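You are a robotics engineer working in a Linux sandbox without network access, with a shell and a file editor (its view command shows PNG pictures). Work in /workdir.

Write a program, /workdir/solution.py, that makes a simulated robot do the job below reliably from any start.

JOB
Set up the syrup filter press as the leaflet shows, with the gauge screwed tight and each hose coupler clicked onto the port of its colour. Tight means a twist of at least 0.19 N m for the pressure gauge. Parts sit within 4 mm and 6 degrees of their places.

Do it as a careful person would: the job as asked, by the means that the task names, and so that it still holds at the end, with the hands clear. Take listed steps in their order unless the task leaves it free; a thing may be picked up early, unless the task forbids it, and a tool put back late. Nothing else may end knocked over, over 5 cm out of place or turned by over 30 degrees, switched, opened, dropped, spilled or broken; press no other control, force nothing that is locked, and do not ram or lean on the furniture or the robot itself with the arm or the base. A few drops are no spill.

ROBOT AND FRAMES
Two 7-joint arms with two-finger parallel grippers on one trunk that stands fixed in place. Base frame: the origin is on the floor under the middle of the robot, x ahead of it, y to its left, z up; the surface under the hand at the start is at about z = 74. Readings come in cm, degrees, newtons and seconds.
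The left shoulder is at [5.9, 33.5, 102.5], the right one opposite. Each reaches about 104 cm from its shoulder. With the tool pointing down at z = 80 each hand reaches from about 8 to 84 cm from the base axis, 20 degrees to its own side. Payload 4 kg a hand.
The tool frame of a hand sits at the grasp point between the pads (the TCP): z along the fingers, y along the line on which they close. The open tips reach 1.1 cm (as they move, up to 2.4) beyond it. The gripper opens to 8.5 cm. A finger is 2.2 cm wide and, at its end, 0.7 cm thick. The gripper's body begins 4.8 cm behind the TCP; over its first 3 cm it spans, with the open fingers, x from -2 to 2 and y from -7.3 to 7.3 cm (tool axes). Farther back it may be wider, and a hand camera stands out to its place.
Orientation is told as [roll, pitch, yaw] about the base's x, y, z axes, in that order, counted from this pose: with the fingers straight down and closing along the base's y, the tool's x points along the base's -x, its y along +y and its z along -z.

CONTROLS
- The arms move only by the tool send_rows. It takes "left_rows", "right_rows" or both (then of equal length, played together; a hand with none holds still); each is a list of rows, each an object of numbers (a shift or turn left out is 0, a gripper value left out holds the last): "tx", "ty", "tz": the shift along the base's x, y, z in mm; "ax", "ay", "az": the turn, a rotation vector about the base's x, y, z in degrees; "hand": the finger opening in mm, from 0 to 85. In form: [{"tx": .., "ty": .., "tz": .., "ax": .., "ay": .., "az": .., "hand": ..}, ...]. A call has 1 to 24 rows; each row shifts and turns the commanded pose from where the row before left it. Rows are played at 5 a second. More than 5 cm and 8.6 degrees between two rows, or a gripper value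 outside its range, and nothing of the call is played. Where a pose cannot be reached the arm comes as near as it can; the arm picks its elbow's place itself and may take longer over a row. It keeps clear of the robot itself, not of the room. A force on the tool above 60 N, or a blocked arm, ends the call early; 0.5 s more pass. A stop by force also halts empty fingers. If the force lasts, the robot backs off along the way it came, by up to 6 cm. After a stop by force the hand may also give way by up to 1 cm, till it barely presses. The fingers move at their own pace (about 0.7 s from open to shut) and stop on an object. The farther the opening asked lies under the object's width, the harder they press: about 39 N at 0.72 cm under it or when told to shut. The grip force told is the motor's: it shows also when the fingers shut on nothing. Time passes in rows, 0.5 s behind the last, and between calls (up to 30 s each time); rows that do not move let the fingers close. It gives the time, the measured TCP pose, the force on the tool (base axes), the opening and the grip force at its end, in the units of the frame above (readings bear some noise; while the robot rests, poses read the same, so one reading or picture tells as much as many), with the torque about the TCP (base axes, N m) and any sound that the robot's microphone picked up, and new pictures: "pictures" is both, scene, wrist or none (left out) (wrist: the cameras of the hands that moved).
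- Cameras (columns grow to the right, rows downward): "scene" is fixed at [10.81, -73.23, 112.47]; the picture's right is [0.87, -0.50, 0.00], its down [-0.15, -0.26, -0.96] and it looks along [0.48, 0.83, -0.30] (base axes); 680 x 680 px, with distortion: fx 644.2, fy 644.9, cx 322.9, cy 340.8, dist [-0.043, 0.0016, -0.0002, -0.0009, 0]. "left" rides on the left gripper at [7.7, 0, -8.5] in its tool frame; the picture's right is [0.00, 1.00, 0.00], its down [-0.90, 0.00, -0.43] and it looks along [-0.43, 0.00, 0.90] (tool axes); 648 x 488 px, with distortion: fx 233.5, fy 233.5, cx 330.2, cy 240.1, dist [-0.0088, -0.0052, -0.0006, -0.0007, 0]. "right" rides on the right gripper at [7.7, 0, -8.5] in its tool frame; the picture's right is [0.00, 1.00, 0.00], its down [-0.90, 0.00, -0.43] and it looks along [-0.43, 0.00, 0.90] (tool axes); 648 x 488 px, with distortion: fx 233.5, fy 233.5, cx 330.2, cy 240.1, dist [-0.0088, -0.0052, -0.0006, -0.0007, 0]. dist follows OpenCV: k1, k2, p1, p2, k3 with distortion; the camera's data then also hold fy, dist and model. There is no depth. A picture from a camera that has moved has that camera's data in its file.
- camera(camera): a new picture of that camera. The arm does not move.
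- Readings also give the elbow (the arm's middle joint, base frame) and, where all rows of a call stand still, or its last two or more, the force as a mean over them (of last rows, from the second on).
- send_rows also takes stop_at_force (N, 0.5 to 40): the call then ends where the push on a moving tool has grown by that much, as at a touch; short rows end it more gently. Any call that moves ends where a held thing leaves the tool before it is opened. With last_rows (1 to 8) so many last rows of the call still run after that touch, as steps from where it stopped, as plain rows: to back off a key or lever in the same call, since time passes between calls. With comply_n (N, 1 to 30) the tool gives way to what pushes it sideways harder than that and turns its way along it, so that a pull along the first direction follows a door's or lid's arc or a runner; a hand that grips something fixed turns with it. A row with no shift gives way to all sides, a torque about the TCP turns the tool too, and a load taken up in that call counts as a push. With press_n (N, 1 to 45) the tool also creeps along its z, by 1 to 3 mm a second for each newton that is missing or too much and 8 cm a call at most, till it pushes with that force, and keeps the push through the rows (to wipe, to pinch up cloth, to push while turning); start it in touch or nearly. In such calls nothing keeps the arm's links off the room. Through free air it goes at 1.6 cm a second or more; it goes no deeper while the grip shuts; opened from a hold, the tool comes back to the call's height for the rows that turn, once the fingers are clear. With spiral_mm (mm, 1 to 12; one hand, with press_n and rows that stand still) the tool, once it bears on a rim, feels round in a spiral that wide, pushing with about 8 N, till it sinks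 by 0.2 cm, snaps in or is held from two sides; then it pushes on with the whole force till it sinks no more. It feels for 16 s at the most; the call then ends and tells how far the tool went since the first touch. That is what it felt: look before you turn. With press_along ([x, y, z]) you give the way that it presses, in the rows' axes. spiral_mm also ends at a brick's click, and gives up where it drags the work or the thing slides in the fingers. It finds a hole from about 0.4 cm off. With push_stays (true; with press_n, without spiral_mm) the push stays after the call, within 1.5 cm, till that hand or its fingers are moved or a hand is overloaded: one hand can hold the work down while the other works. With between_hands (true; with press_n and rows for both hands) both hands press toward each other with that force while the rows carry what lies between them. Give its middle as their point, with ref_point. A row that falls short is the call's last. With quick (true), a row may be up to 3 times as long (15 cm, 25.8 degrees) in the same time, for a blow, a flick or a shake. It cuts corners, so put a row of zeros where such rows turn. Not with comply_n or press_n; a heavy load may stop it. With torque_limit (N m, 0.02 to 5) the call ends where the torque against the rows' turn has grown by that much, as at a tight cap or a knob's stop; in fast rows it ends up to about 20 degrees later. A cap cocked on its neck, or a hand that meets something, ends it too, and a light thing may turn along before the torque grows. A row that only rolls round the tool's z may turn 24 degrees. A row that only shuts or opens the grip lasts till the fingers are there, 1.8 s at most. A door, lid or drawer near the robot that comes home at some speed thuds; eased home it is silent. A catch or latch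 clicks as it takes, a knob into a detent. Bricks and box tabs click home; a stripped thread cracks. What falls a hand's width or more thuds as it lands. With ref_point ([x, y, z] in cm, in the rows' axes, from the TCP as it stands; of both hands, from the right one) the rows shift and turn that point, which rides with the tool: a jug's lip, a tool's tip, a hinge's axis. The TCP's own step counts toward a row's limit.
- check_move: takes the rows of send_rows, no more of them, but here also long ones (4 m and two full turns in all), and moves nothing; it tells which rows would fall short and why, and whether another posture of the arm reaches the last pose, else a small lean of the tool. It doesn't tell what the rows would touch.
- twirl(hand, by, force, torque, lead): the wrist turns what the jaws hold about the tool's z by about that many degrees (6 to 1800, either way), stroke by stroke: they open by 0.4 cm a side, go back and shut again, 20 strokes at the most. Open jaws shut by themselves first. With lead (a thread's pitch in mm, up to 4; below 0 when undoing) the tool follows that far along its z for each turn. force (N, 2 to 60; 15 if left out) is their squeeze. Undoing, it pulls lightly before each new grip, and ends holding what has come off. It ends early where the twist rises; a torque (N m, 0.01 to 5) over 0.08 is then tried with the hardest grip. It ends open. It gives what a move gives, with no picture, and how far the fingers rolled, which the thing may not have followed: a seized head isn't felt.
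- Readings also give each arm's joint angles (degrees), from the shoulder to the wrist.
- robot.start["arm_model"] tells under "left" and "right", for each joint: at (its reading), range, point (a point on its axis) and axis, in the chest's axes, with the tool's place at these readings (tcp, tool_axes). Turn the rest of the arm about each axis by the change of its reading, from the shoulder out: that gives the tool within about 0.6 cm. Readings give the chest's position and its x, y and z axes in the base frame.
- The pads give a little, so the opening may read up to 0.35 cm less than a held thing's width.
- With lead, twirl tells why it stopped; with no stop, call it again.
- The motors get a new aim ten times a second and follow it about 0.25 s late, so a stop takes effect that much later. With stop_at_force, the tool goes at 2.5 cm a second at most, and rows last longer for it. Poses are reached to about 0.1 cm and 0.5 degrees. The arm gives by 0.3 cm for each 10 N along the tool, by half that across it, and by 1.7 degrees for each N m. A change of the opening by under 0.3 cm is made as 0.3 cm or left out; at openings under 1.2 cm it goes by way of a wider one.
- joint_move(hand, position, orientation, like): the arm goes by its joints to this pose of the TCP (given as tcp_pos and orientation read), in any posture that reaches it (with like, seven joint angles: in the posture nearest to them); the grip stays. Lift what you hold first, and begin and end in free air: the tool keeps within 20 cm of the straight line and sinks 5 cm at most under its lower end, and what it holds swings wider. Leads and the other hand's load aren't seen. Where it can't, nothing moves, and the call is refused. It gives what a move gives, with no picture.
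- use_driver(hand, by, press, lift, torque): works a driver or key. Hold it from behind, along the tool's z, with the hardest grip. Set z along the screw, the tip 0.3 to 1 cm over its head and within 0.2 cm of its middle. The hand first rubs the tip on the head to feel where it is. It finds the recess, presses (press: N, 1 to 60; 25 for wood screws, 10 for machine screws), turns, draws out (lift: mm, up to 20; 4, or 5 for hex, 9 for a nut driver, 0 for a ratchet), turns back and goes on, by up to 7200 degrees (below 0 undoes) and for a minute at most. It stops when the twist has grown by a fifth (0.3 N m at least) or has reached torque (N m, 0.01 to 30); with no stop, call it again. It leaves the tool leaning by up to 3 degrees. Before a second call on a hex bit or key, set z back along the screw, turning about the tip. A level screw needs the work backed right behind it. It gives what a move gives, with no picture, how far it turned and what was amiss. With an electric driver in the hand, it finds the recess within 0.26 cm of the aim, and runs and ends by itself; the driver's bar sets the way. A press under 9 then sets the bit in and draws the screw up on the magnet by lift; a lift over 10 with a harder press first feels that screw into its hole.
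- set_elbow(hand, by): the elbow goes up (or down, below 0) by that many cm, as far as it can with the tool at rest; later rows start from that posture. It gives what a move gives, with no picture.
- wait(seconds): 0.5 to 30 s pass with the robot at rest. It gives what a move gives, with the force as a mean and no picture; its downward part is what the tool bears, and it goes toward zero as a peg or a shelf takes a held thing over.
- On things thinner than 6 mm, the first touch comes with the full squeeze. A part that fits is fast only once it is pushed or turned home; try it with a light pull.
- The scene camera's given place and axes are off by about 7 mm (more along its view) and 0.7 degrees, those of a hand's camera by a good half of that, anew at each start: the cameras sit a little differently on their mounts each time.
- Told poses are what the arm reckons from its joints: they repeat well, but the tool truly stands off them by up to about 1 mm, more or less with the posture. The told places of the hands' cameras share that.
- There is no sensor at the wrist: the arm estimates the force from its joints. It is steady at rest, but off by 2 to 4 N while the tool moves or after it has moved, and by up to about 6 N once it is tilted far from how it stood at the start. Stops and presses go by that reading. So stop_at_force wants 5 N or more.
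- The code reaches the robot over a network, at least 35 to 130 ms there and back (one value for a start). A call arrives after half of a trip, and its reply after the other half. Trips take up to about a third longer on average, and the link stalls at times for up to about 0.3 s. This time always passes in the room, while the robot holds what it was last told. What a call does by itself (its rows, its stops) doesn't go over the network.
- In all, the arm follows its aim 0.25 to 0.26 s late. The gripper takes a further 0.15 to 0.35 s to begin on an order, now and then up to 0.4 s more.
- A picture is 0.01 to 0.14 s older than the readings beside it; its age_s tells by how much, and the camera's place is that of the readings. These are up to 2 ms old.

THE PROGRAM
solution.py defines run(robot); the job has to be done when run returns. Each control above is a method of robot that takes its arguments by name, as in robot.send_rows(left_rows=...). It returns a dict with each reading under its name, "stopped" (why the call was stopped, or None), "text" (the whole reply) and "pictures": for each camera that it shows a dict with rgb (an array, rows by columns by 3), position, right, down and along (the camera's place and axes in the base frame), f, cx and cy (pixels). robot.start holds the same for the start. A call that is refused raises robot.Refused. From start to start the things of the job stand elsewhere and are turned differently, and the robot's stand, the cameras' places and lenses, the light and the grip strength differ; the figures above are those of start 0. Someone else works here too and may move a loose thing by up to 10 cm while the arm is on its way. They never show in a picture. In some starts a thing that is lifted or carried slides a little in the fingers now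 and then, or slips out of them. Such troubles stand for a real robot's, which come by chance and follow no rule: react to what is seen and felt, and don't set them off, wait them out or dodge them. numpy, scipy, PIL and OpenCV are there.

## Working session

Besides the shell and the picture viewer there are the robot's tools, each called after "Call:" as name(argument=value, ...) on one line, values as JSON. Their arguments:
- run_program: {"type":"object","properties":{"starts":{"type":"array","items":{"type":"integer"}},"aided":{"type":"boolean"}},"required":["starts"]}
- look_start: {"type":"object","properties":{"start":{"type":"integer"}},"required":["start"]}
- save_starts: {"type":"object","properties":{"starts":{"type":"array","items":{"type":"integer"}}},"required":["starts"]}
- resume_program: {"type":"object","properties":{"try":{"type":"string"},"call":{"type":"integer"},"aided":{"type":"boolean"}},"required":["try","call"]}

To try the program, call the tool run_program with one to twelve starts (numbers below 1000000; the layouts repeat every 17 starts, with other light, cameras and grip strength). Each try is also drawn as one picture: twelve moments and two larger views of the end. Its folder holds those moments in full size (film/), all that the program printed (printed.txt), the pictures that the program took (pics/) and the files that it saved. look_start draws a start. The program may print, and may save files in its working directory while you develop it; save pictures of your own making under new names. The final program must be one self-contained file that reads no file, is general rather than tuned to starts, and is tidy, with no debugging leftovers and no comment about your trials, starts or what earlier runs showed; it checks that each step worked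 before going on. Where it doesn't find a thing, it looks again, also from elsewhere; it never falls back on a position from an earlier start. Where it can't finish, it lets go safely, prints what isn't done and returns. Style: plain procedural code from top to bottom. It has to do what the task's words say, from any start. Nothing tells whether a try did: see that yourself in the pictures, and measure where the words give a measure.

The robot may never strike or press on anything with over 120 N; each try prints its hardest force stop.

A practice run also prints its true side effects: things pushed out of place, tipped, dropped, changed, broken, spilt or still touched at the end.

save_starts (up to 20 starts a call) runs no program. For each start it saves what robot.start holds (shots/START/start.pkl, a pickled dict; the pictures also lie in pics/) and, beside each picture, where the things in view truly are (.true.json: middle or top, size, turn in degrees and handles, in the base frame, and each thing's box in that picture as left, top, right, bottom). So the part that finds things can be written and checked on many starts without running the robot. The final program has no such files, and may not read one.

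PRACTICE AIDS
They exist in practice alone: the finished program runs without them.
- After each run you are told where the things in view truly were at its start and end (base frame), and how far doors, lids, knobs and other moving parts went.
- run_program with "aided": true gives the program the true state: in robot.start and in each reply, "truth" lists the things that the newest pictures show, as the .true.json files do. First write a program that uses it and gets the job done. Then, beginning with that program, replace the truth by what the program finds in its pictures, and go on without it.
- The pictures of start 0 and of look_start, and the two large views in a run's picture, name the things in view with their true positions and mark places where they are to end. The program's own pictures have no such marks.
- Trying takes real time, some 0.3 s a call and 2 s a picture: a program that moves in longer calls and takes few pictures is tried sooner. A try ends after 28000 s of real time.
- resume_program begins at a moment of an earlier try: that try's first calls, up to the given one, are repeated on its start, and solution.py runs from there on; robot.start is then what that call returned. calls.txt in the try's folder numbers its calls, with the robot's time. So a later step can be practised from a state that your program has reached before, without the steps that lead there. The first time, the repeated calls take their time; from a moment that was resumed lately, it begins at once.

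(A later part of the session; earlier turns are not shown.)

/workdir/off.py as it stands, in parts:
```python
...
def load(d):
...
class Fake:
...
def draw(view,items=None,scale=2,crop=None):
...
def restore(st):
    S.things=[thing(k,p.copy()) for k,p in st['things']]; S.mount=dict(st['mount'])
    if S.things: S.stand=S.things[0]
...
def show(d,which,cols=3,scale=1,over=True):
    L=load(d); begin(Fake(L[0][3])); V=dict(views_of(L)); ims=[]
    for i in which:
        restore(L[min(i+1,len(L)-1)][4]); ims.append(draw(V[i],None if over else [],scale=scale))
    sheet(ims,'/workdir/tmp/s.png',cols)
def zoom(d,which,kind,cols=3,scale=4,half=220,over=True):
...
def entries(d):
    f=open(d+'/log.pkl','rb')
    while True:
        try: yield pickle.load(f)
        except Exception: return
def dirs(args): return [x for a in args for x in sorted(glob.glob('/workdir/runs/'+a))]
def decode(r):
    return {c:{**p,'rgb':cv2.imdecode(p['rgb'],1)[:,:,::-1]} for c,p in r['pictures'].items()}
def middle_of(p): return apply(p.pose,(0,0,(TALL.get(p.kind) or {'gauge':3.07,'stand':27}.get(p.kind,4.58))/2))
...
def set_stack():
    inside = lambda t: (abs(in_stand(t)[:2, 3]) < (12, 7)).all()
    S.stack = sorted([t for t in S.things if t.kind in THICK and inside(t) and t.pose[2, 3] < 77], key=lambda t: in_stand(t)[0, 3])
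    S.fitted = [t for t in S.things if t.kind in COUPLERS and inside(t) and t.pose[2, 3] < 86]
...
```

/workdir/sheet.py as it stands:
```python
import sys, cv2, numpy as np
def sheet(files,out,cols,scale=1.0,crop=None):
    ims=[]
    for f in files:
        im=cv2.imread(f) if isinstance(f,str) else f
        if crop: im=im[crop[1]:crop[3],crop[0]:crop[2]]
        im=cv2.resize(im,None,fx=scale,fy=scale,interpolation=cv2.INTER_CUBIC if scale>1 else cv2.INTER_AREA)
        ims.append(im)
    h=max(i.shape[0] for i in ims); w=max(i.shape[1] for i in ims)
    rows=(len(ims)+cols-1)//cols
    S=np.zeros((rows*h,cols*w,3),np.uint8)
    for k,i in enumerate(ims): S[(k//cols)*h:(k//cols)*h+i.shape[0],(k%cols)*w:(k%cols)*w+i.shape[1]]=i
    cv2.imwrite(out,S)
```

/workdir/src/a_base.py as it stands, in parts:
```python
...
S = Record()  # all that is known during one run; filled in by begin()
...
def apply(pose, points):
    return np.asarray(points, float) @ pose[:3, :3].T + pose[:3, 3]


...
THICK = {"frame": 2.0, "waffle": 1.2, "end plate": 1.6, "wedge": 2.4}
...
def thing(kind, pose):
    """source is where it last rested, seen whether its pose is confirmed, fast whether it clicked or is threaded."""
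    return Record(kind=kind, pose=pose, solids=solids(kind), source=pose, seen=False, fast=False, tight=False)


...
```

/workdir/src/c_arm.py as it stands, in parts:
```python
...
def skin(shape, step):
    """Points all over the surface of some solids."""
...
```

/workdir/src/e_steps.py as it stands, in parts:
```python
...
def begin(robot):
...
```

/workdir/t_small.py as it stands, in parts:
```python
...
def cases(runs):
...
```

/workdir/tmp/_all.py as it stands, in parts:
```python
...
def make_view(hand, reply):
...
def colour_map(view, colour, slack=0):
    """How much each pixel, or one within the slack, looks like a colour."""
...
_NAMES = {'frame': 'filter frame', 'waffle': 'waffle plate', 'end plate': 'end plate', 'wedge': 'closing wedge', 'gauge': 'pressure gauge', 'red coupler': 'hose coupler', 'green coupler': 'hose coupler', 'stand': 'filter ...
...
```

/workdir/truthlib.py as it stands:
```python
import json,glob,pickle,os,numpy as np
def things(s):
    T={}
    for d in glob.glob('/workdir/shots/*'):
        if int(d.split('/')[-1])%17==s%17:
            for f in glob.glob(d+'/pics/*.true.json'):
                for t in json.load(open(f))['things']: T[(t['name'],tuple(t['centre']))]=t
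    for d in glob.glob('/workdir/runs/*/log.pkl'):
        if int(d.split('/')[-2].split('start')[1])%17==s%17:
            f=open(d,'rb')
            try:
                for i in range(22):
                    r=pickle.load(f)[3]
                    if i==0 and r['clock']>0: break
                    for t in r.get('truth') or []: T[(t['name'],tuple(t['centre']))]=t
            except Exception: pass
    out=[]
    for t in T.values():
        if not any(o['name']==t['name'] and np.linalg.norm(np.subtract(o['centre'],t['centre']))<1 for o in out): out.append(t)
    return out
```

Call:
run_program(starts=[17,18,19,20,21,23,24,25,26,27,28,30], aided=true)

```text
start 17: the program ran to its end; ended at 447 s after 247 calls; force stops 0; side effects: press gauge on the floor; picture: runs/017_start17/film.png
truly, at the start (base frame, cm): filter press stand middle [54.9, 4.0, 87.5], turned -85.0 degrees; filter frame middle [48.2, 39.8, 80.6], turned -62.0 degrees; waffle plate middle [56.5, -16.6, 81.3], turned -82.0 degrees; filter frame middle [50.6, 35.4, 80.6], turned -62.0 degrees; waffle plate middle [57.2, -21.6, 81.3], turned -82.0 degrees; filter frame middle [52.9, 30.9, 80.6], turned -62.0 degrees; waffle plate middle [57.9, -26.5, 81.3], turned -82.0 degrees; filter frame middle [55.3, 26.5, 80.6], turned -62.0 degrees; end plate middle [45.8, 44.2, 81.3], turned -62.0 degrees; closing wedge middle [58.7, -31.5, 82.0], turned -82.0 degrees; pressure gauge middle [40.0, 14.1, 75.5], turned -29.0 degrees; hose coupler middle [39.5, 0.8, 75.1], turned 104.0 degrees; hose coupler middle [45.7, -26.5, 75.1], turned -92.0 degrees; slotted holder middle [57.6, -24.0, 76.5], turned -82.0 degrees; press leaflet middle [74.6, 5.9, 95.3], turned -87.0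 degrees; slotted holder middle [50.6, 35.4, 76.5], turned -62.0 degrees
truly, at the end (base frame, cm): filter press stand middle [54.9, 4.0, 87.5], turned -85.0 degrees; filter frame middle [48.2, 39.8, 80.6], turned -62.0 degrees; waffle plate middle [54.8, 7.0, 82.5], turned -85.0 degrees; filter frame middle [55.1, 2.1, 81.8], turned -85.0 degrees; waffle plate middle [55.0, 3.8, 82.5], turned -85.0 degrees; filter frame middle [54.7, 5.4, 81.8], turned -85.0 degrees; waffle plate middle [55.3, 0.5, 82.5], turned -85.0 degrees; filter frame middle [54.5, 8.6, 81.8], turned -85.0 degrees; end plate middle [54.1, 48.6, 81.0], turned -62.0 degrees; closing wedge middle [59.1, -18.1, 86.2], turned -85.0 degrees; hose coupler middle [39.1, 13.9, 75.1], turned -9.0 degrees; hose coupler middle [45.7, -26.5, 75.1], turned -92.0 degrees; slotted holder middle [57.6, -24.0, 76.5], turned -82.0 degrees; slotted holder middle [50.6, 35.4, 76.5], turned -62.0 degrees

start 18: the program ran to its end; ended at 377 s after 196 calls; force stops 0; side effects: none; picture: runs/017_start18/film.png
truly, at the start (base frame, cm): filter press stand middle [48.1, 4.2, 87.5], turned -80.0 degrees; filter frame middle [57.5, 42.3, 80.6], turned -115.0 degrees; waffle plate middle [54.3, -18.3, 81.3], turned -86.0 degrees; filter frame middle [55.4, 37.8, 80.6], turned -115.0 degrees; waffle plate middle [54.6, -23.3, 81.3], turned -86.0 degrees; filter frame middle [53.3, 33.3, 80.6], turned -115.0 degrees; waffle plate middle [54.9, -28.3, 81.3], turned -86.0 degrees; filter frame middle [51.1, 28.8, 80.6], turned -115.0 degrees; end plate middle [59.7, 46.8, 81.3], turned -115.0 degrees; closing wedge middle [55.3, -33.3, 82.0], turned -86.0 degrees; pressure gauge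 middle [39.2, 36.7, 75.5], turned -151.0 degrees; hose coupler middle [41.4, -17.0, 75.1], turned -180.0 degrees; hose coupler middle [38.0, -21.6, 75.1], turned 16.0 degrees; press leaflet middle [73.1, 4.5, 95.3], turned -88.0 degrees; slotted holder middle [54.8, -25.8, 76.5], turned -86.0 degrees; slotted holder middle [55.4, 37.8, 76.5], turned -115.0 degrees
truly, at the end (base frame, cm): filter press stand middle [48.1, 4.2, 87.5], turned -80.0 degrees; filter frame middle [59.2, 39.2, 83.8], turned -125.0 degrees; waffle plate middle [47.6, 7.2, 82.5], turned -80.0 degrees; filter frame middle [55.3, 37.6, 80.6], turned -115.0 degrees; waffle plate middle [54.6, -23.3, 81.3], turned -86.0 degrees; filter frame middle [53.3, 33.3, 80.6], turned -115.0 degrees; waffle plate middle [33.4, -4.7, 74.6], turned 89.0 degrees; filter frame middle [47.2, 8.8, 81.8], turned -80.0 degrees; end plate middle [59.7, 46.8, 81.3], turned -115.0 degrees; closing wedge middle [55.3, -33.3, 82.0], turned -86.0 degrees; pressure gauge middle [34.6, 31.1, 75.6], turned 71.0 degrees; hose coupler middle [45.8, -17.5, 75.1], turned -95.0 degrees; hose coupler middle [38.0, -21.6, 75.1], turned 16.0 degrees; slotted holder middle [54.8, -25.8, 76.5], turned -86.0 degrees; slotted holder middle [55.4, 37.8, 76.5], turned -115.0 degrees; press leaflet middle [73.1, 4.5, 95.3], turned -88.0 degrees

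start 19: the program ran to its end; ended at 301 s after 169 calls; force stops 0; side effects: press inlet is still touched; press gauge was dropped, not set down; press frame0 was dropped, not set down; press wedge was dropped, not set down; picture: runs/017_start19/film.png
truly, at the start (base frame, cm): filter press stand middle [51.3, 1.8, 87.5], turned -90.0 degrees; filter frame middle [48.9, 39.7, 80.6], turned -103.0 degrees; waffle plate middle [50.6, -21.3, 81.3], turned -119.0 degrees; filter frame middle [47.8, 34.9, 80.6], turned -103.0 degrees; waffle plate middle [48.2, -25.7, 81.3], turned -119.0 degrees; filter frame middle [46.6, 30.0, 80.6], turned -103.0 degrees; waffle plate middle [45.8, -30.0, 81.3], turned -119.0 degrees; filter frame middle [45.5, 25.1, 80.6], turned -103.0 degrees; end plate middle [50.0, 44.6, 81.3], turned -103.0 degrees; closing wedge middle [43.4, -34.4, 82.0], turned -119.0 degrees; pressure gauge middle [38.4, 14.4, 75.5], turned -153.0 degrees; hose coupler middle [40.5, -45.2, 75.1], turned -74.0 degrees; hose coupler middle [34.1, -22.0, 75.1], turned -26.0 degrees; slotted holder middle [47.0, -27.8, 76.5], turned -119.0 degrees; press leaflet middle [72.0, -4.3, 95.3], turned -97.0 degrees; slotted holder middle [47.8, 34.9, 76.5], turned -103.0 degrees
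truly, at the end (base frame, cm): filter press stand middle [51.3, 1.8, 87.5], turned -90.0 degrees; filter frame middle [49.0, 39.8, 80.6], turned -103.0 degrees; waffle plate middle [51.4, 4.7, 82.5], turned -89.0 degrees; filter frame middle [47.8, 34.9, 80.6], turned -103.0 degrees; waffle plate middle [48.2, -25.7, 81.3], turned -119.0 degrees; filter frame middle [46.6, 30.0, 80.6], turned -103.0 degrees; waffle plate middle [45.7, -30.1, 81.3], turned -119.0 degrees; filter frame middle [51.4, 6.4, 81.8], turned -89.0 degrees; end plate middle [50.0, 44.6, 81.3], turned -103.0 degrees; closing wedge middle [45.0, -35.2, 82.0], turned -118.0 degrees; hose coupler middle [34.1, -22.0, 75.1], turned -26.0 degrees; press leaflet middle [72.0, -4.3, 95.3], turned -97.0 degrees; slotted holder middle [47.0, -27.8, 76.5], turned -119.0 degrees; slotted holder middle [47.8, 34.9, 76.5], turned -103.0 degrees

start 20: the program ran to its end; ended at 566 s after 277 calls; force stops 0; side effects: press end was dropped, not set down; press wedge was dropped, not set down; press gauge was dropped, not set down; picture: runs/017_start20/film.png
truly, at the start (base frame, cm): filter press stand middle [48.2, 3.0, 87.5], turned -94.0 degrees; filter frame middle [64.1, 38.1, 80.6], turned -120.0 degrees; waffle plate middle [54.7, -25.9, 81.3], turned -120.0 degrees; filter frame middle [61.6, 33.7, 80.6], turned -120.0 degrees; waffle plate middle [52.2, -30.2, 81.3], turned -120.0 degrees; filter frame middle [59.1, 29.4, 80.6], turned -120.0 degrees; waffle plate middle [49.7, -34.5, 81.3], turned -120.0 degrees; filter frame middle [56.6, 25.0, 80.6], turned -120.0 degrees; end plate middle [66.5, 42.4, 81.3], turned -120.0 degrees; closing wedge middle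 [47.1, -38.8, 82.0], turned -120.0 degrees; pressure gauge middle [35.8, -13.6, 75.5], turned -35.0 degrees; hose coupler middle [43.9, -15.5, 75.1], turned 47.0 degrees; hose coupler middle [37.0, -27.0, 75.1], turned 64.0 degrees; slotted holder middle [50.9, -32.3, 76.5], turned -120.0 degrees; press leaflet middle [74.0, -0.9, 95.3], turned -97.0 degrees; slotted holder middle [61.6, 33.7, 76.5], turned -120.0 degrees
truly, at the end (base frame, cm): filter press stand middle [48.2, 3.0, 87.5], turned -94.0 degrees; filter frame middle [47.7, -2.0, 81.8], turned -94.0 degrees; waffle plate middle [48.5, 6.0, 82.5], turned -94.0 degrees; filter frame middle [48.1, 1.2, 81.8], turned -94.0 degrees; waffle plate middle [48.3, 2.8, 82.5], turned -94.0 degrees; filter frame middle [48.3, 4.4, 81.8], turned -94.0 degrees; waffle plate middle [48.0, -0.4, 82.5], turned -94.0 degrees; filter frame middle [48.5, 7.6, 81.8], turned -94.0 degrees; end plate middle [52.5, 44.2, 74.8], turned 156.0 degrees; closing wedge middle [50.6, -12.8, 80.5], turned -95.0 degrees; pressure gauge middle [32.1, -5.0, 76.1], turned 128.0 degrees; hose coupler middle [36.5, -14.8, 75.1], turned -146.0 degrees; hose coupler middle [35.9, -43.6, 75.1], turned 4.0 degrees; press leaflet middle [74.0, -0.9, 95.3], turned -97.0 degrees

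start 21: the program ran to its end; ended at 373 s after 188 calls; force stops 0; side effects: none; picture: runs/017_start21/film.png
truly, at the start (base frame, cm): filter press stand middle [67.6, 4.9, 87.5], turned 112.0 degrees; filter frame middle [76.3, 42.9, 80.6], turned -95.0 degrees; waffle plate middle [72.7, -20.7, 81.3], turned -95.0 degrees; filter frame middle [76.0, 37.9, 80.6], turned -95.0 degrees; waffle plate middle [72.3, -25.7, 81.3], turned -95.0 degrees; filter frame middle [75.6, 32.9, 80.6], turned -95.0 degrees; waffle plate middle [71.8, -30.7, 81.3], turned -95.0 degrees; filter frame middle [75.2, 27.9, 80.6], turned -95.0 degrees; end plate middle [76.7, 47.8, 81.3], turned -95.0 degrees; closing wedge middle [71.4, -35.6, 82.0], turned -95.0 degrees; pressure gauge middle [63.2, 36.7, 75.5], turned -105.0 degrees; hose coupler middle [56.4, -36.9, 75.1], turned -94.0 degrees; hose coupler middle [57.8, -21.8, 75.1], turned 133.0 degrees; slotted holder middle [72.1, -28.2, 76.5], turned -95.0 degrees
truly, at the end (base frame, cm): filter press stand middle [67.6, 4.9, 87.5], turned 112.0 degrees; filter frame middle [76.3, 42.9, 80.6], turned -95.0 degrees; waffle plate middle [68.8, 2.1, 82.5], turned -68.0 degrees; filter frame middle [66.9, 6.6, 81.8], turned 112.0 degrees; waffle plate middle [67.6, 5.1, 82.5], turned -68.0 degrees; filter frame middle [68.1, 3.6, 81.8], turned -68.0 degrees; waffle plate middle [65.5, 10.1, 82.5], turned -67.0 degrees; filter frame middle [69.3, 0.6, 81.8], turned -68.0 degrees; end plate middle [76.7, 47.8, 81.3], turned -95.0 degrees; closing wedge middle [71.4, -35.6, 82.0], turned -95.0 degrees; pressure gauge middle [63.2, 36.7, 75.5], turned -105.0 degrees; hose coupler middle [56.4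, -36.9, 75.1], turned -94.0 degrees; hose coupler middle [57.8, -21.8, 75.1], turned 133.0 degrees; slotted holder middle [72.1, -28.2, 76.5], turned -95.0 degrees

start 23: the program ran to its end; ended at 514 s after 256 calls; force stops 0; side effects: press end on the floor; press gauge on the floor; picture: runs/017_start23/film.png
truly, at the start (base frame, cm): filter press stand middle [46.8, 4.6, 87.5], turned -88.0 degrees; filter frame middle [50.7, 40.4, 80.6], turned -120.0 degrees; waffle plate middle [51.0, -24.5, 81.3], turned -69.0 degrees; filter frame middle [48.2, 36.1, 80.6], turned -120.0 degrees; waffle plate middle [52.8, -29.1, 81.3], turned -69.0 degrees; filter frame middle [45.7, 31.8, 80.6], turned -120.0 degrees; waffle plate middle [54.6, -33.8, 81.3], turned -69.0 degrees; filter frame middle [43.1, 27.5, 80.6], turned -120.0 degrees; end plate middle [53.3, 44.7, 81.3], turned -120.0 degrees; closing wedge middle [56.3, -38.5, 82.0], turned -69.0 degrees; pressure gauge middle [37.5, -13.5, 75.5], turned 112.0 degrees; hose coupler middle [56.0, -15.5, 75.1], turned 97.0 degrees; hose coupler middle [39.8, -20.6, 75.1], turned 102.0 degrees; press leaflet middle [69.2, 2.0, 95.3], turned -93.0 degrees; slotted holder middle [53.7, -31.5, 76.5], turned -69.0 degrees; slotted holder middle [48.2, 36.1, 76.5], turned -120.0 degrees
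truly, at the end (base frame, cm): filter press stand middle [46.8, 4.5, 87.5], turned -87.0 degrees; filter frame middle [47.1, -0.5, 81.8], turned 93.0 degrees; waffle plate middle [46.7, 7.5, 82.5], turned -87.0 degrees; filter frame middle [46.9, 2.7, 81.8], turned -87.0 degrees; waffle plate middle [46.9, 4.3, 82.5], turned -87.0 degrees; filter frame middle [46.8, 5.9, 81.8], turned -87.0 degrees; waffle plate middle [46.9, 1.1, 82.5], turned -87.0 degrees; filter frame middle [46.5, 9.1, 81.8], turned -87.0 degrees; closing wedge middle [52.0, -23.9, 86.2], turned -76.0 degrees; hose coupler middle [56.0, -15.5, 75.1], turned 97.0 degrees; hose coupler middle [39.2, -27.7, 75.1], turned -9.0 degrees; slotted holder middle [53.7, -31.5, 76.5], turned -69.0 degrees; slotted holder middle [48.2, 36.1, 76.5], turned -120.0 degrees

start 24: the program ran to its end; ended at 232 s after 136 calls; force stops 0; side effects: press inlet on the floor; picture: runs/017_start24/film.png
truly, at the start (base frame, cm): filter press stand middle [69.5, 6.5, 87.5], turned -90.0 degrees; filter frame middle [66.4, 40.5, 80.6], turned -86.0 degrees; waffle plate middle [64.8, -20.7, 81.3], turned -94.0 degrees; filter frame middle [66.8, 35.5, 80.6], turned -86.0 degrees; waffle plate middle [64.5, -25.7, 81.3], turned -94.0 degrees; filter frame middle [67.1, 30.5, 80.6], turned -86.0 degrees; waffle plate middle [64.1, -30.7, 81.3], turned -94.0 degrees; filter frame middle [67.5, 25.5, 80.6], turned -86.0 degrees; end plate middle [66.0, 45.5, 81.3], turned -86.0 degrees; closing wedge middle [63.8, -35.7, 82.0], turned -94.0 degrees; pressure gauge middle [54.8, 9.9, 75.5], turned -178.0 degrees; hose coupler middle [56.2, -2.0, 75.1], turned -48.0 degrees; hose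 coupler middle [57.6, -10.6, 75.1], turned 24.0 degrees
truly, at the end (base frame, cm): filter press stand middle [69.5, 6.5, 87.5], turned -90.0 degrees; filter frame middle [66.4, 40.5, 80.6], turned -86.0 degrees; waffle plate middle [64.8, -20.7, 81.3], turned -94.0 degrees; filter frame middle [66.8, 35.5, 80.6], turned -86.0 degrees; waffle plate middle [64.5, -25.7, 81.3], turned -94.0 degrees; filter frame middle [67.1, 30.5, 80.6], turned -86.0 degrees; waffle plate middle [64.2, -30.5, 81.3], turned -94.0 degrees; filter frame middle [67.5, 25.5, 80.6], turned -86.0 degrees; end plate middle [65.4, 45.4, 81.3], turned -86.0 degrees; closing wedge middle [63.0, -32.2, 86.2], turned -99.0 degrees; pressure gauge middle [59.9, 14.1, 76.3], turned 53.0 degrees; hose coupler middle [49.4, 109.6, 1.1], turned -136.0 degrees; hose coupler middle [57.6, -10.6, 75.1], turned 24.0 degrees; press leaflet middle [90.9, 6.2, 95.3], turned -85.0 degrees; slotted holder middle [64.3, -28.2, 76.5], turned -94.0 degrees

start 25: the program ran to its end; ended at 394 s after 219 calls; force stops 0; side effects: none; picture: runs/017_start25/film.png
truly, at the start (base frame, cm): filter press stand middle [44.0, 12.9, 87.5], turned 90.0 degrees; filter frame middle [47.0, 47.0, 80.6], turned -91.0 degrees; waffle plate middle [45.6, -15.6, 81.3], turned -69.0 degrees; filter frame middle [46.9, 42.0, 80.6], turned -91.0 degrees; waffle plate middle [47.4, -20.2, 81.3], turned -69.0 degrees; filter frame middle [46.8, 37.0, 80.6], turned -91.0 degrees; waffle plate middle [49.2, -24.9, 81.3], turned -69.0 degrees; filter frame middle [46.7, 32.0, 80.6], turned -91.0 degrees; end plate middle [47.1, 52.0, 81.3], turned -91.0 degrees; closing wedge middle [50.9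, -29.6, 82.0], turned -69.0 degrees; pressure gauge middle [32.5, 41.5, 75.5], turned 99.0 degrees; hose coupler middle [32.0, -13.6, 75.1], turned 18.0 degrees; hose coupler middle [30.2, 1.2, 75.1], turned 55.0 degrees; press leaflet middle [66.3, 11.5, 95.3], turned -90.0 degrees; slotted holder middle [48.3, -22.6, 76.5], turned -69.0 degrees; slotted holder middle [46.9, 42.0, 76.5], turned -91.0 degrees
truly, at the end (base frame, cm): filter press stand middle [44.0, 12.9, 87.5], turned 90.0 degrees; filter frame middle [45.0, 28.8, 80.4], turned -91.0 degrees; waffle plate middle [44.0, 9.9, 82.5], turned -90.0 degrees; filter frame middle [46.9, 42.0, 80.6], turned -91.0 degrees; waffle plate middle [44.0, 13.1, 82.5], turned -90.0 degrees; filter frame middle [44.0, 11.5, 81.8], turned -90.0 degrees; waffle plate middle [50.6, -24.4, 81.3], turned -69.0 degrees; filter frame middle [44.0, 8.3, 81.8], turned -90.0 degrees; end plate middle [47.1, 52.0, 81.3], turned -91.0 degrees; closing wedge middle [50.9, -29.6, 82.0], turned -69.0 degrees; pressure gauge middle [32.0, 17.4, 75.6], turned -137.0 degrees; hose coupler middle [38.0, -8.2, 75.1], turned -41.0 degrees; hose coupler middle [30.2, 1.2, 75.1], turned 55.0 degrees; slotted holder middle [48.3, -22.6, 76.5], turned -69.0 degrees; slotted holder middle [46.9, 42.0, 76.5], turned -91.0 degrees; press leaflet middle [66.3, 11.5, 95.3], turned -90.0 degrees

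start 26: the program ran to its end; ended at 334 s after 186 calls; force stops 0; side effects: none; picture: runs/017_start26/film.png
truly, at the start (base frame, cm): filter press stand middle [40.1, 9.2, 87.5], turned 107.0 degrees; filter frame middle [48.1, 50.6, 80.6], turned -118.0 degrees; waffle plate middle [45.6, -11.9, 81.3], turned -73.0 degrees; filter frame middle [45.7, 46.1, 80.6], turned -118.0 degrees; waffle plate middle [47.1, -16.6, 81.3], turned -73.0 degrees; filter frame middle [43.4, 41.7, 80.6], turned -118.0 degrees; waffle plate middle [48.5, -21.4, 81.3], turned -73.0 degrees; filter frame middle [41.0, 37.3, 80.6], turned -118.0 degrees; end plate middle [50.4, 55.0, 81.3], turned -118.0 degrees; closing wedge middle [49.9, -26.2, 82.0], turned -73.0 degrees; pressure gauge middle [29.9, 49.1, 75.5], turned -25.0 degrees; hose coupler middle [28.8, -20.1, 75.1], turned -46.0 degrees; hose coupler middle [33.5, -31.6, 75.1], turned -11.0 degrees; press leaflet middle [65.2, 8.8, 95.3], turned -91.0 degrees; slotted holder middle [47.8, -19.0, 76.5], turned -73.0 degrees
truly, at the end (base frame, cm): filter press stand middle [40.1, 9.2, 87.5], turned 107.0 degrees; filter frame middle [48.1, 50.5, 80.6], turned -118.0 degrees; waffle plate middle [41.1, 6.3, 82.5], turned 107.0 degrees; filter frame middle [45.7, 46.1, 80.6], turned -118.0 degrees; waffle plate middle [40.1, 9.5, 82.5], turned -73.0 degrees; filter frame middle [40.6, 7.8, 81.8], turned -73.0 degrees; waffle plate middle [49.2, -21.2, 81.3], turned -73.0 degrees; filter frame middle [41.6, 4.7, 81.8], turned -73.0 degrees; end plate middle [50.4, 55.0, 81.3], turned -118.0 degrees; closing wedge middle [49.9, -26.2, 82.0], turned -73.0 degrees; pressure gauge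 middle [29.9, 49.1, 75.5], turned -25.0 degrees; hose coupler middle [26.3, -8.5, 75.1], turned 37.0 degrees; hose coupler middle [33.5, -31.6, 75.1], turned -11.0 degrees; slotted holder middle [47.8, -19.0, 76.5], turned -73.0 degrees; slotted holder middle [45.7, 46.1, 76.5], turned -118.0 degrees

start 27: the program ran to its end; ended at 231 s after 115 calls; force stops 0; side effects: none; picture: runs/017_start27/film.png
truly, at the start (base frame, cm): filter press stand middle [41.8, 2.6, 87.5], turned 76.0 degrees; filter frame middle [47.0, 36.8, 80.6], turned -119.0 degrees; waffle plate middle [46.1, -20.6, 81.3], turned -83.0 degrees; filter frame middle [44.6, 32.5, 80.6], turned -119.0 degrees; waffle plate middle [46.7, -25.5, 81.3], turned -83.0 degrees; filter frame middle [42.2, 28.1, 80.6], turned -119.0 degrees; waffle plate middle [47.3, -30.5, 81.3], turned -83.0 degrees; filter frame middle [39.8, 23.7, 80.6], turned -119.0 degrees; end plate middle [49.4, 41.2, 81.3], turned -119.0 degrees; closing wedge middle [48.0, -35.4, 82.0], turned -83.0 degrees; pressure gauge middle [57.1, 51.2, 75.5], turned -26.0 degrees; hose coupler middle [32.1, -42.0, 75.1], turned 175.0 degrees; hose coupler middle [26.2, -21.7, 75.1], turned 146.0 degrees; press leaflet middle [67.2, 3.6, 95.3], turned -94.0 degrees; slotted holder middle [47.0, -28.0, 76.5], turned -83.0 degrees; slotted holder middle [44.6, 32.5, 76.5], turned -119.0 degrees
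truly, at the end (base frame, cm): filter press stand middle [41.8, 2.6, 87.5], turned 76.0 degrees; filter frame middle [47.0, 36.8, 80.6], turned -119.0 degrees; waffle plate middle [41.0, -0.4, 82.5], turned -104.0 degrees; filter frame middle [44.6, 32.5, 80.6], turned -119.0 degrees; waffle plate middle [47.0, -25.6, 81.3], turned -83.0 degrees; filter frame middle [41.5, 1.2, 81.8], turned -104.0 degrees; waffle plate middle [47.3, -30.5, 81.3], turned -83.0 degrees; filter frame middle [40.6, -1.9, 81.8], turned -104.0 degrees; end plate middle [49.4, 41.2, 81.3], turned -119.0 degrees; closing wedge middle [48.0, -35.4, 82.0], turned -83.0 degrees; pressure gauge middle [57.1, 51.2, 75.5], turned -26.0 degrees; hose coupler middle [32.1, -42.0, 75.1], turned 175.0 degrees; hose coupler middle [26.2, -21.7, 75.1], turned 146.0 degrees; slotted holder middle [44.6, 32.5, 76.5], turned -119.0 degrees; slotted holder middle [47.0, -28.0, 76.5], turned -83.0 degrees

start 28: the program ran to its end; ended at 446 s after 232 calls; force stops 0; side effects: none; picture: runs/017_start28/film.png
truly, at the start (base frame, cm): filter press stand middle [40.7, 5.5, 87.5], turned -97.0 degrees; filter frame middle [45.4, 39.5, 80.6], turned -100.0 degrees; waffle plate middle [41.2, -22.2, 81.3], turned -91.0 degrees; filter frame middle [44.5, 34.6, 80.6], turned -100.0 degrees; waffle plate middle [41.2, -27.2, 81.3], turned -91.0 degrees; filter frame middle [43.6, 29.6, 80.6], turned -100.0 degrees; waffle plate middle [41.1, -32.2, 81.3], turned -91.0 degrees; filter frame middle [42.8, 24.7, 80.6], turned -100.0 degrees; end plate middle [46.2, 44.4, 81.3], turned -100.0 degrees; closing wedge middle [41.0, -37.2, 82.0], turned -91.0 degrees; pressure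 gauge middle [25.9, 11.0, 75.5], turned 57.0 degrees; hose coupler middle [48.5, -15.4, 75.1], turned 111.0 degrees; hose coupler middle [26.2, -22.3, 75.1], turned 39.0 degrees; press leaflet middle [61.6, 2.6, 95.3], turned -91.0 degrees; slotted holder middle [41.1, -29.7, 76.5], turned -91.0 degrees; slotted holder middle [44.5, 34.6, 76.5], turned -100.0 degrees
truly, at the end (base frame, cm): filter press stand middle [40.7, 5.5, 87.5], turned -97.0 degrees; filter frame middle [40.1, 0.6, 81.8], turned -97.0 degrees; waffle plate middle [41.2, 8.5, 82.5], turned -97.0 degrees; filter frame middle [40.5, 3.8, 81.8], turned -97.0 degrees; waffle plate middle [40.8, 5.4, 82.5], turned -97.0 degrees; filter frame middle [40.9, 7.0, 81.8], turned -97.0 degrees; waffle plate middle [40.3, 2.2, 82.5], turned -97.0 degrees; filter frame middle [41.3, 10.1, 81.8], turned 83.0 degrees; end plate middle [46.1, 44.5, 81.3], turned -100.0 degrees; closing wedge middle [41.3, -13.1, 79.4], turned 75.0 degrees; pressure gauge middle [25.8, 18.3, 75.5], turned 52.0 degrees; hose coupler middle [49.7, -15.8, 75.1], turned -14.0 degrees; hose coupler middle [23.8, -30.4, 75.1], turned -48.0 degrees; slotted holder middle [41.1, -29.8, 76.5], turned -91.0 degrees; slotted holder middle [44.5, 34.6, 76.5], turned -100.0 degrees

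start 30: the program ran to its end; ended at 352 s after 189 calls; force stops 0; side effects: press plate1 was dropped, not set down; press end was dropped, not set down; press gauge was dropped, not set down; picture: runs/017_start30/film.png
truly, at the start (base frame, cm): filter press stand middle [48.4, 7.5, 87.5], turned 90.0 degrees; filter frame middle [54.7, 41.5, 80.6], turned -119.0 degrees; waffle plate middle [43.4, -13.1, 81.3], turned -90.0 degrees; filter frame middle [52.3, 37.2, 80.6], turned -119.0 degrees; waffle plate middle [43.4, -18.1, 81.3], turned -90.0 degrees; filter frame middle [49.9, 32.8, 80.6], turned -119.0 degrees; waffle plate middle [43.4, -23.1, 81.3], turned -90.0 degrees; filter frame middle [47.5, 28.4, 80.6], turned -119.0 degrees; end plate middle [57.1, 45.9, 81.3], turned -119.0 degrees; closing wedge middle [43.4, -28.1, 82.0], turned -90.0 degrees; pressure gauge middle [35.3, 14.9, 75.5], turned 74.0 degrees; hose coupler middle [50.3, -39.6, 75.1], turned 148.0 degrees; hose coupler middle [31.7, -28.4, 75.1], turned -124.0 degrees; slotted holder middle [43.4, -20.6, 76.5], turned -90.0 degrees; press leaflet middle [73.6, 6.5, 95.3], turned -92.0 degrees; slotted holder middle [52.3, 37.2, 76.5], turned -119.0 degrees
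truly, at the end (base frame, cm): filter press stand middle [48.4, 7.5, 87.5], turned 90.0 degrees; filter frame middle [54.7, 41.6, 80.6], turned -119.0 degrees; waffle plate middle [48.4, 4.5, 82.5], turned -91.0 degrees; filter frame middle [52.3, 37.2, 80.6], turned -119.0 degrees; waffle plate middle [41.4, -17.7, 82.9], turned -90.0 degrees; filter frame middle [49.9, 32.8, 80.6], turned -119.0 degrees; waffle plate middle [43.4, -23.4, 81.3], turned -90.0 degrees; filter frame middle [48.5, 2.8, 81.8], turned -90.0 degrees; end plate middle [57.6, 45.6, 81.3], turned -119.0 degrees; closing wedge middle [43.4, -28.2, 82.0], turned -90.0 degrees; pressure gauge middle [37.6, 9.2, 75.5], turned 61.0 degrees; hose coupler middle [53.9, -41.1, 75.1], turned -147.0 degrees; hose coupler middle [31.7, -28.4, 75.1], turned -124.0 degrees; press leaflet middle [73.6, 6.5, 95.3], turned -92.0 degrees; slotted holder middle [43.4, -20.7, 76.5], turned -90.0 degrees; slotted holder middle [52.3, 37.2, 76.5], turned -119.0 degrees
```

```bash
cd /workdir; for d in runs/017*; do echo "== $d: $(grep -E "^DROPPED|^AGAIN|left the tool|Not done|^cpu" $d/printed.txt | sed 's/.*left the tool.*/SLIP/' | tr '\n' ';' | cut -c1-260)"; done; ./py slides.py '017*' | cut -c1-200 | head -40
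```

```text
== runs/017_start17: DROPPED gauge 11 18;DROPPED red coupler 11 15;DROPPED end plate 2 18;DROPPED wedge 7 19;cpu 25 wall 427;
== runs/017_start18: DROPPED gauge 0 21;DROPPED red coupler 1 15;DROPPED frame 3 20;DROPPED waffle 14 24;cpu 22 wall 353;
== runs/017_start19: DROPPED gauge 14 18;DROPPED red coupler 14 22;DROPPED frame 4 17;DROPPED wedge 3 13;cpu 22 wall 327;
== runs/017_start20: DROPPED gauge 6 14;DROPPED green coupler 6 18;DROPPED end plate 10 21;DROPPED wedge 12 20;cpu 30 wall 527;
== runs/017_start21: AGAIN frame;AGAIN waffle;cpu 22 wall 368;
== runs/017_start23: DROPPED gauge 9 14;DROPPED end plate 17 20;DROPPED wedge 7 22;cpu 27 wall 481;
== runs/017_start24: DROPPED gauge 2 17;DROPPED red coupler 8 19;DROPPED end plate 0 16;DROPPED wedge 7 18;cpu 22 wall 248;
== runs/017_start25: DROPPED gauge 8 14;SLIP;DROPPED red coupler 8 17;DROPPED frame 14 23;DROPPED waffle 0 18;cpu 24 wall 388;
== runs/017_start26: DROPPED red coupler 8 24;DROPPED frame 0 14;DROPPED waffle 0 15;cpu 24 wall 336;
== runs/017_start27: SLIP;cpu 19 wall 241;
== runs/017_start28: DROPPED green coupler 2 15;SLIP;DROPPED wedge 7 21;cpu 26 wall 440;
== runs/017_start30: DROPPED gauge 5 20;DROPPED red coupler 3 17;DROPPED end plate 3 14;DROPPED waffle 8 14;cpu 22 wall 333;
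017_start17  f w f w f w G C e W
017_start18  f w G C f w
017_start19  f w G C f W
017_start20  f w f w f w f G C e W
017_start21  f w f f w w f w
017_start23  f w f w f w f G e W
017_start24  G C e W
017_start25  f w(#45 x0.1 z0.9) f w G C[OUT #149 4.1s] f w
017_start26  f w f w C f w
017_start27  f w f w[OUT #78 1.8s]
017_start28  f w f w(#79 x-0.2 z0.6) f w f C e[OUT #190 1.6s] W
017_start30  f w(#44 x-0.1 z0.4) G C e w
```

```bash
cd /workdir && cat > mkdrops.py <<'E'
"""collects the views after each practice drop"""
from off import *
import re
out=[]
for d in dirs(sys.argv[1:]):
    txt=open(d+'/printed.txt').read().split('\n'); n=0; cases=[]
    for l in txt:
        m=re.match(r'\s+#(\d+)',l)
        if m: n=int(m[1])
        if l.startswith('LOST'):
            m=re.match(r'LOST (.*?) (\[\[.*?\]\]) (\[\[.*\]\])',l); cases.append(dict(run=d.split('/')[-1],kind=m[1],pose=np.array(eval(m[2])),source=np.array(eval(m[3])),a=n,views=[],truth=[]))
        if l.startswith('VIEWED'): cases[-1]['b']=n
    for n,name,k,r,st in entries(d):
        if n==0: start={**r,'pictures':{}}
        if 'left_tcp_pos' in r: last=r
        for c in cases:
            if c['a']<n<=c['b'] and name=='camera':
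                c['views'].append((k['camera'],{**last,'pictures':r['pictures']})); c['state']=st; c['start']=start; c['truth']+=r['truth']
    for c in cases:
        begin(Fake(c['start'])); restore(c['state'])
        ts=[t for t in c['truth'] if t['name']==_NAMES[c['kind']]]
        known=[middle_of(t) for t in S.things if _NAMES.get(t.kind)==_NAMES[c['kind']]]
        ts=[t for t in ts if all(norm(k-t['centre'])>1.5 for k in known)]
        c['true']=ts[0] if ts else None; del c['truth']
        print(len(out),c['run'],c['kind'],'from',middle_of(thing(c['kind'],c['pose'])).round(),c['true'] and (c['true']['centre'],c['true']['yaw'],c['true']['tilt']))
        out.append(c)
pickle.dump(out,open('tmp/drops.pkl','wb'))
E
./py mkdrops.py '017*'; cat >> off.py <<'E'
def case_views(c):
    begin(Fake(c['start'])); restore(c['state']); set_stack()
    corners = np.vstack([apply(t.pose, skin(t.solids, 30)) for t in S.things]); S.ground = cv2.convexHull(corners[:, :2].astype(np.float32))
    return [make_view(h,{**r,'pictures':decode(r)}) for h,r in c['views']]
E
./py - <<'E'
from off import *
C=pickle.load(open('tmp/drops.pkl','rb')); ims=[]
for i,c in enumerate(C):
    if c['kind'] in THICK and c['true']:
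        V=case_views(c); im=draw(V[1],[],scale=1,crop=(c['true']['centre'],140)).copy(); cv2.putText(im,f"{i} {c['kind']}",(4,16),0,0.55,(255,0,255),2); ims.append(im)
sheet(ims,'tmp/s.png',5)
E
```

```text
Traceback (most recent call last):
  File "/workdir/mkdrops.py", line 22, in <module>
    known=[middle_of(t) for t in S.things if _NAMES.get(t.kind)==_NAMES[c['kind']]]
                                             ^^^^^^
NameError: name '_NAMES' is not defined
Traceback (most recent call last):
  File "<stdin>", line 2, in <module>
FileNotFoundError: [Errno 2] No such file or directory: 'tmp/drops.pkl'
```

View /workdir/tmp/s.png

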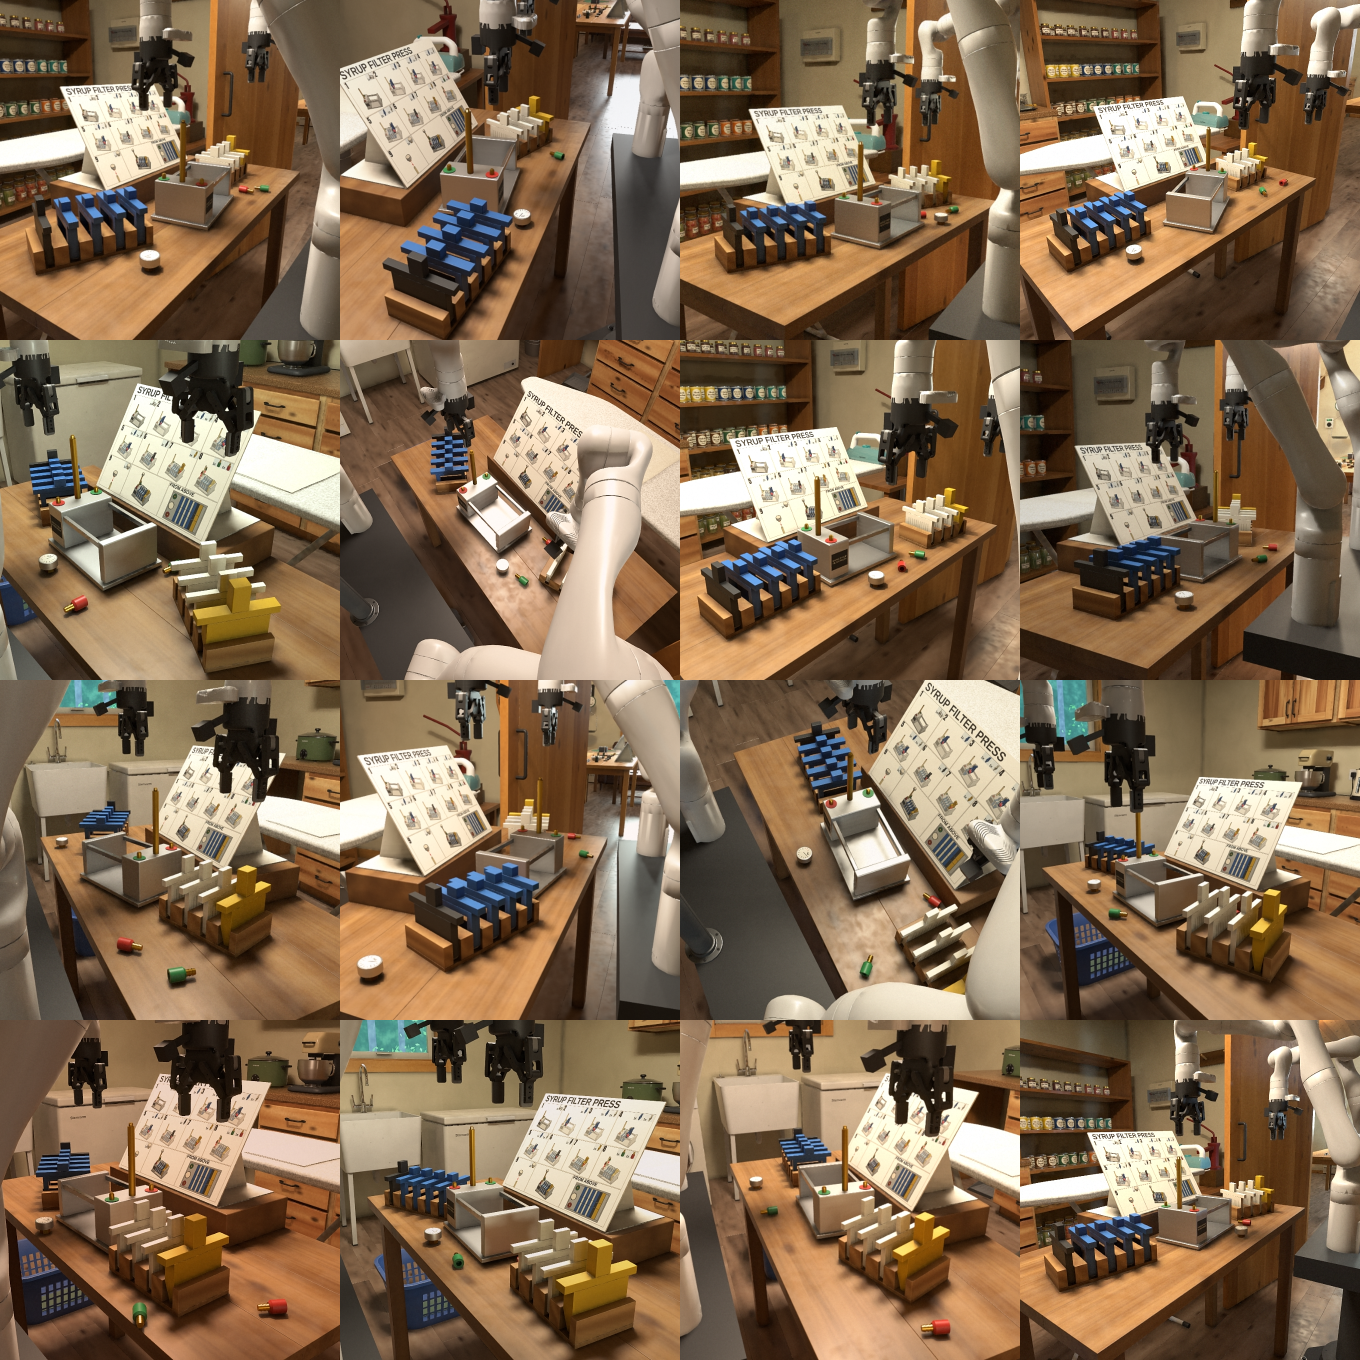

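```bash
cd /workdir && sed -i 's/^from off import \*$/from off import *\nfrom off import _NAMES/' mkdrops.py && ./py mkdrops.py '017*' && ./py - <<'E'
from off import *
C=pickle.load(open('tmp/drops.pkl','rb')); ims=[]
for i,c in enumerate(C):
    if c['kind'] in THICK and c['true']:
        V=case_views(c); im=draw(V[1],[],scale=1,crop=(c['true']['centre'],120)).copy(); cv2.putText(im,f"{i} {c['kind']}",(4,16),0,0.55,(255,0,255),2); ims.append(im)
sheet(ims,'tmp/s.png',5)
E
```

```text
0 017_start17 gauge from [ 48.  14. 105.] None
1 017_start17 red coupler from [43.  5. 93.] None
2 017_start17 end plate from [46. 44. 95.] None
3 017_start17 wedge from [ 57. -16.  93.] None
4 017_start18 gauge from [39. 35. 83.] ([34.6, 31.1, 75.6], 71.0, 180)
5 017_start18 red coupler from [ 41. -17.  88.] ([45.8, -17.5, 75.1], -95.0, 90)
6 017_start18 frame from [60. 43. 97.] ([59.2, 39.2, 83.8], -125.0, 29)
7 017_start18 waffle from [50. -5. 96.] ([33.4, -4.7, 74.6], 89.0, 90)
8 017_start19 gauge from [ 51.  12. 105.] ([12.8, 13.0, 6.1], -50.0, 180)
9 017_start19 red coupler from [ 42. -24.  94.] None
10 017_start19 frame from [49. 40. 99.] ([49.0, 39.8, 80.6], -103.0, 0)
11 017_start19 wedge from [ 43. -34.  97.] ([45.0, -35.2, 82.0], -118.0, 0)
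12 017_start20 gauge from [ 36. -14.  98.] ([38.3, -12.4, 76.1], -42.0, 91)
13 017_start20 green coupler from [ 37. -27.  98.] ([35.9, -43.6, 75.1], 4.0, 90)
14 017_start20 end plate from [ 66.  43. 108.] ([52.5, 44.2, 74.8], 156.0, 90)
15 017_start20 wedge from [ 48. -11.  95.] ([50.6, -12.8, 80.5], -95.0, 74)
16 017_start23 gauge from [ 38. -14. 105.] ([25.5, -14.2, 1.6], -180.0, 180)
17 017_start23 end plate from [ 41.  25. 109.] ([20.1, 31.6, 0.8], 131.0, 90)
18 017_start23 wedge from [ 52. -23.  92.] ([52.0, -23.9, 86.2], -76.0, 0)
19 017_start24 gauge from [58. 12. 89.] ([59.9, 14.1, 76.3], 53.0, 152)
20 017_start24 red coupler from [58. 11. 88.] ([49.4, 109.6, 1.1], -136.0, 91)
21 017_start24 end plate from [66. 45. 91.] ([65.4, 45.4, 81.3], -86.0, 0)
22 017_start24 wedge from [ 64. -32. 103.] ([63.0, -32.2, 86.2], -99.0, 12)
23 017_start25 gauge from [35. 25. 91.] ([32.0, 17.4, 75.6], -137.0, 180)
24 017_start25 red coupler from [ 33. -14.  95.] ([38.0, -8.2, 75.1], -41.0, 90)
25 017_start25 frame from [45. 24. 96.] ([45.0, 28.8, 80.4], -91.0, 28)
26 017_start25 waffle from [ 48. -25.  91.] ([50.6, -24.4, 81.3], -69.0, 0)
27 017_start26 red coupler from [ 29. -20. 102.] ([26.3, -8.5, 75.1], 37.0, 91)
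28 017_start26 frame from [48. 51. 90.] ([48.1, 50.5, 80.6], -118.0, 0)
29 017_start26 waffle from [ 46. -22.  91.] ([49.2, -21.2, 81.3], -73.0, 0)
30 017_start28 green coupler from [ 26. -22.  89.] ([23.8, -30.4, 75.1], -48.0, 90)
31 017_start28 end plate from [46. 44. 87.] ([46.1, 44.5, 81.3], -100.0, 0)
32 017_start28 wedge from [ 40. -21.  92.] ([41.3, -13.1, 79.4], 75.0, 123)
33 017_start30 gauge from [38.  7. 91.] ([37.6, 9.2, 75.5], 61.0, 0)
34 017_start30 red coupler from [ 50. -40.  92.] ([53.9, -41.1, 75.1], -147.0, 90)
35 017_start30 end plate from [57. 46. 96.] ([57.6, 45.6, 81.3], -119.0, 0)
36 017_start30 waffle from [ 41. -10.  99.] ([41.4, -17.7, 82.9], -90.0, 51)
```

View /workdir/tmp/s.png

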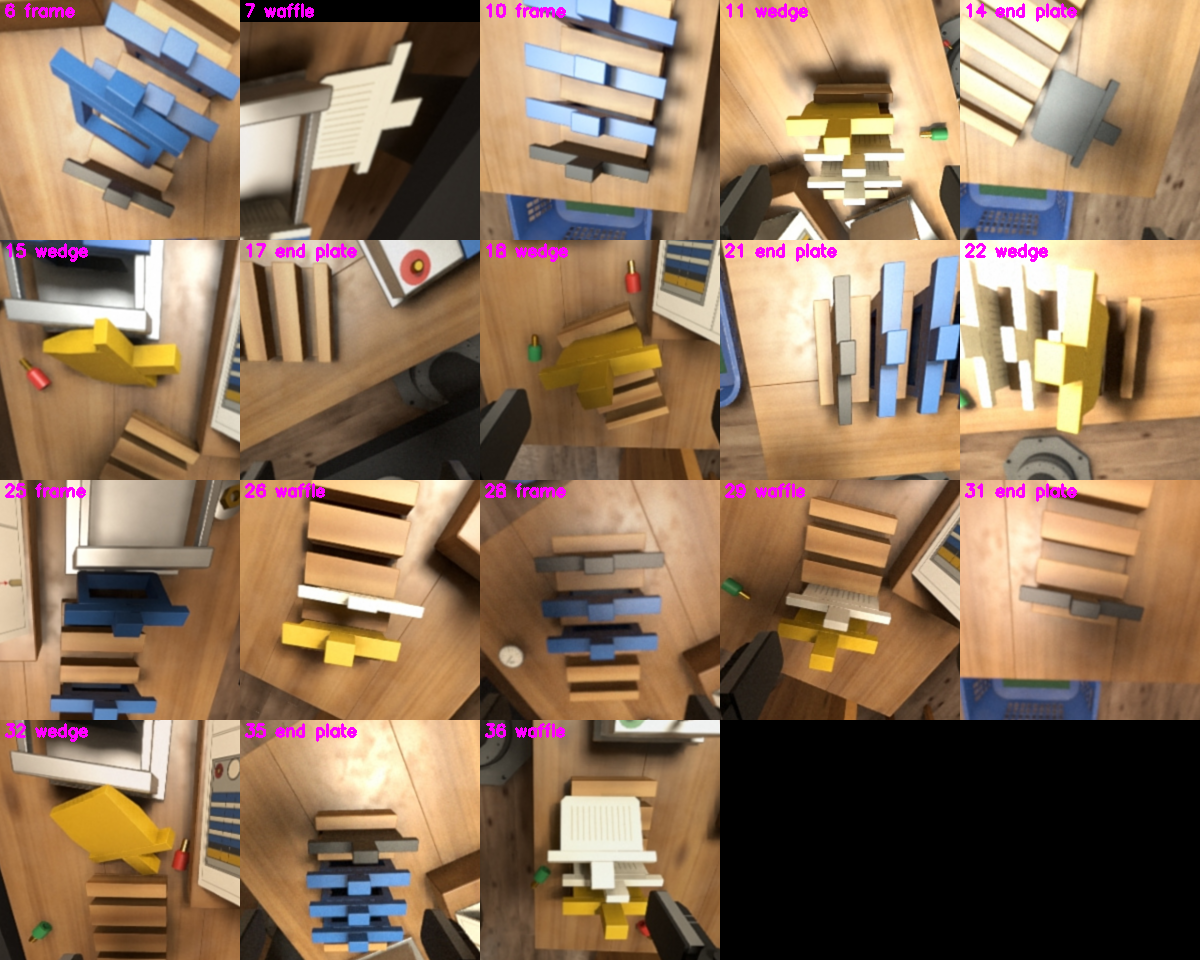

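```bash
cd /workdir && ./py - <<'E'
from off import *
C=pickle.load(open('tmp/drops.pkl','rb')); ims=[]
for i,c in enumerate(C):
    if c['kind']=='gauge' and c['true'] and c['true']['centre'][2]>70:
        V=case_views(c)
        for v in V[:4]:
            im=draw(v,[],scale=3,crop=(c['true']['centre'],100)).copy(); cv2.putText(im,f"{i} {c['true']['tilt']}",(4,16),0,0.55,(255,0,255),2); ims.append(im)
        v=V[0]; hsv=cv2.cvtColor(v.rgb/255,cv2.COLOR_RGB2HSV); v.rgb=np.stack([colour_map(v,'white'),colour_map(v,'dark'),0*hsv[...,1]],-1)*255
        ims.append(draw(v,[],scale=3,crop=(c['true']['centre'],100)))
sheet(ims,'tmp/s.png',5)
E
```

```text
(no output)
```

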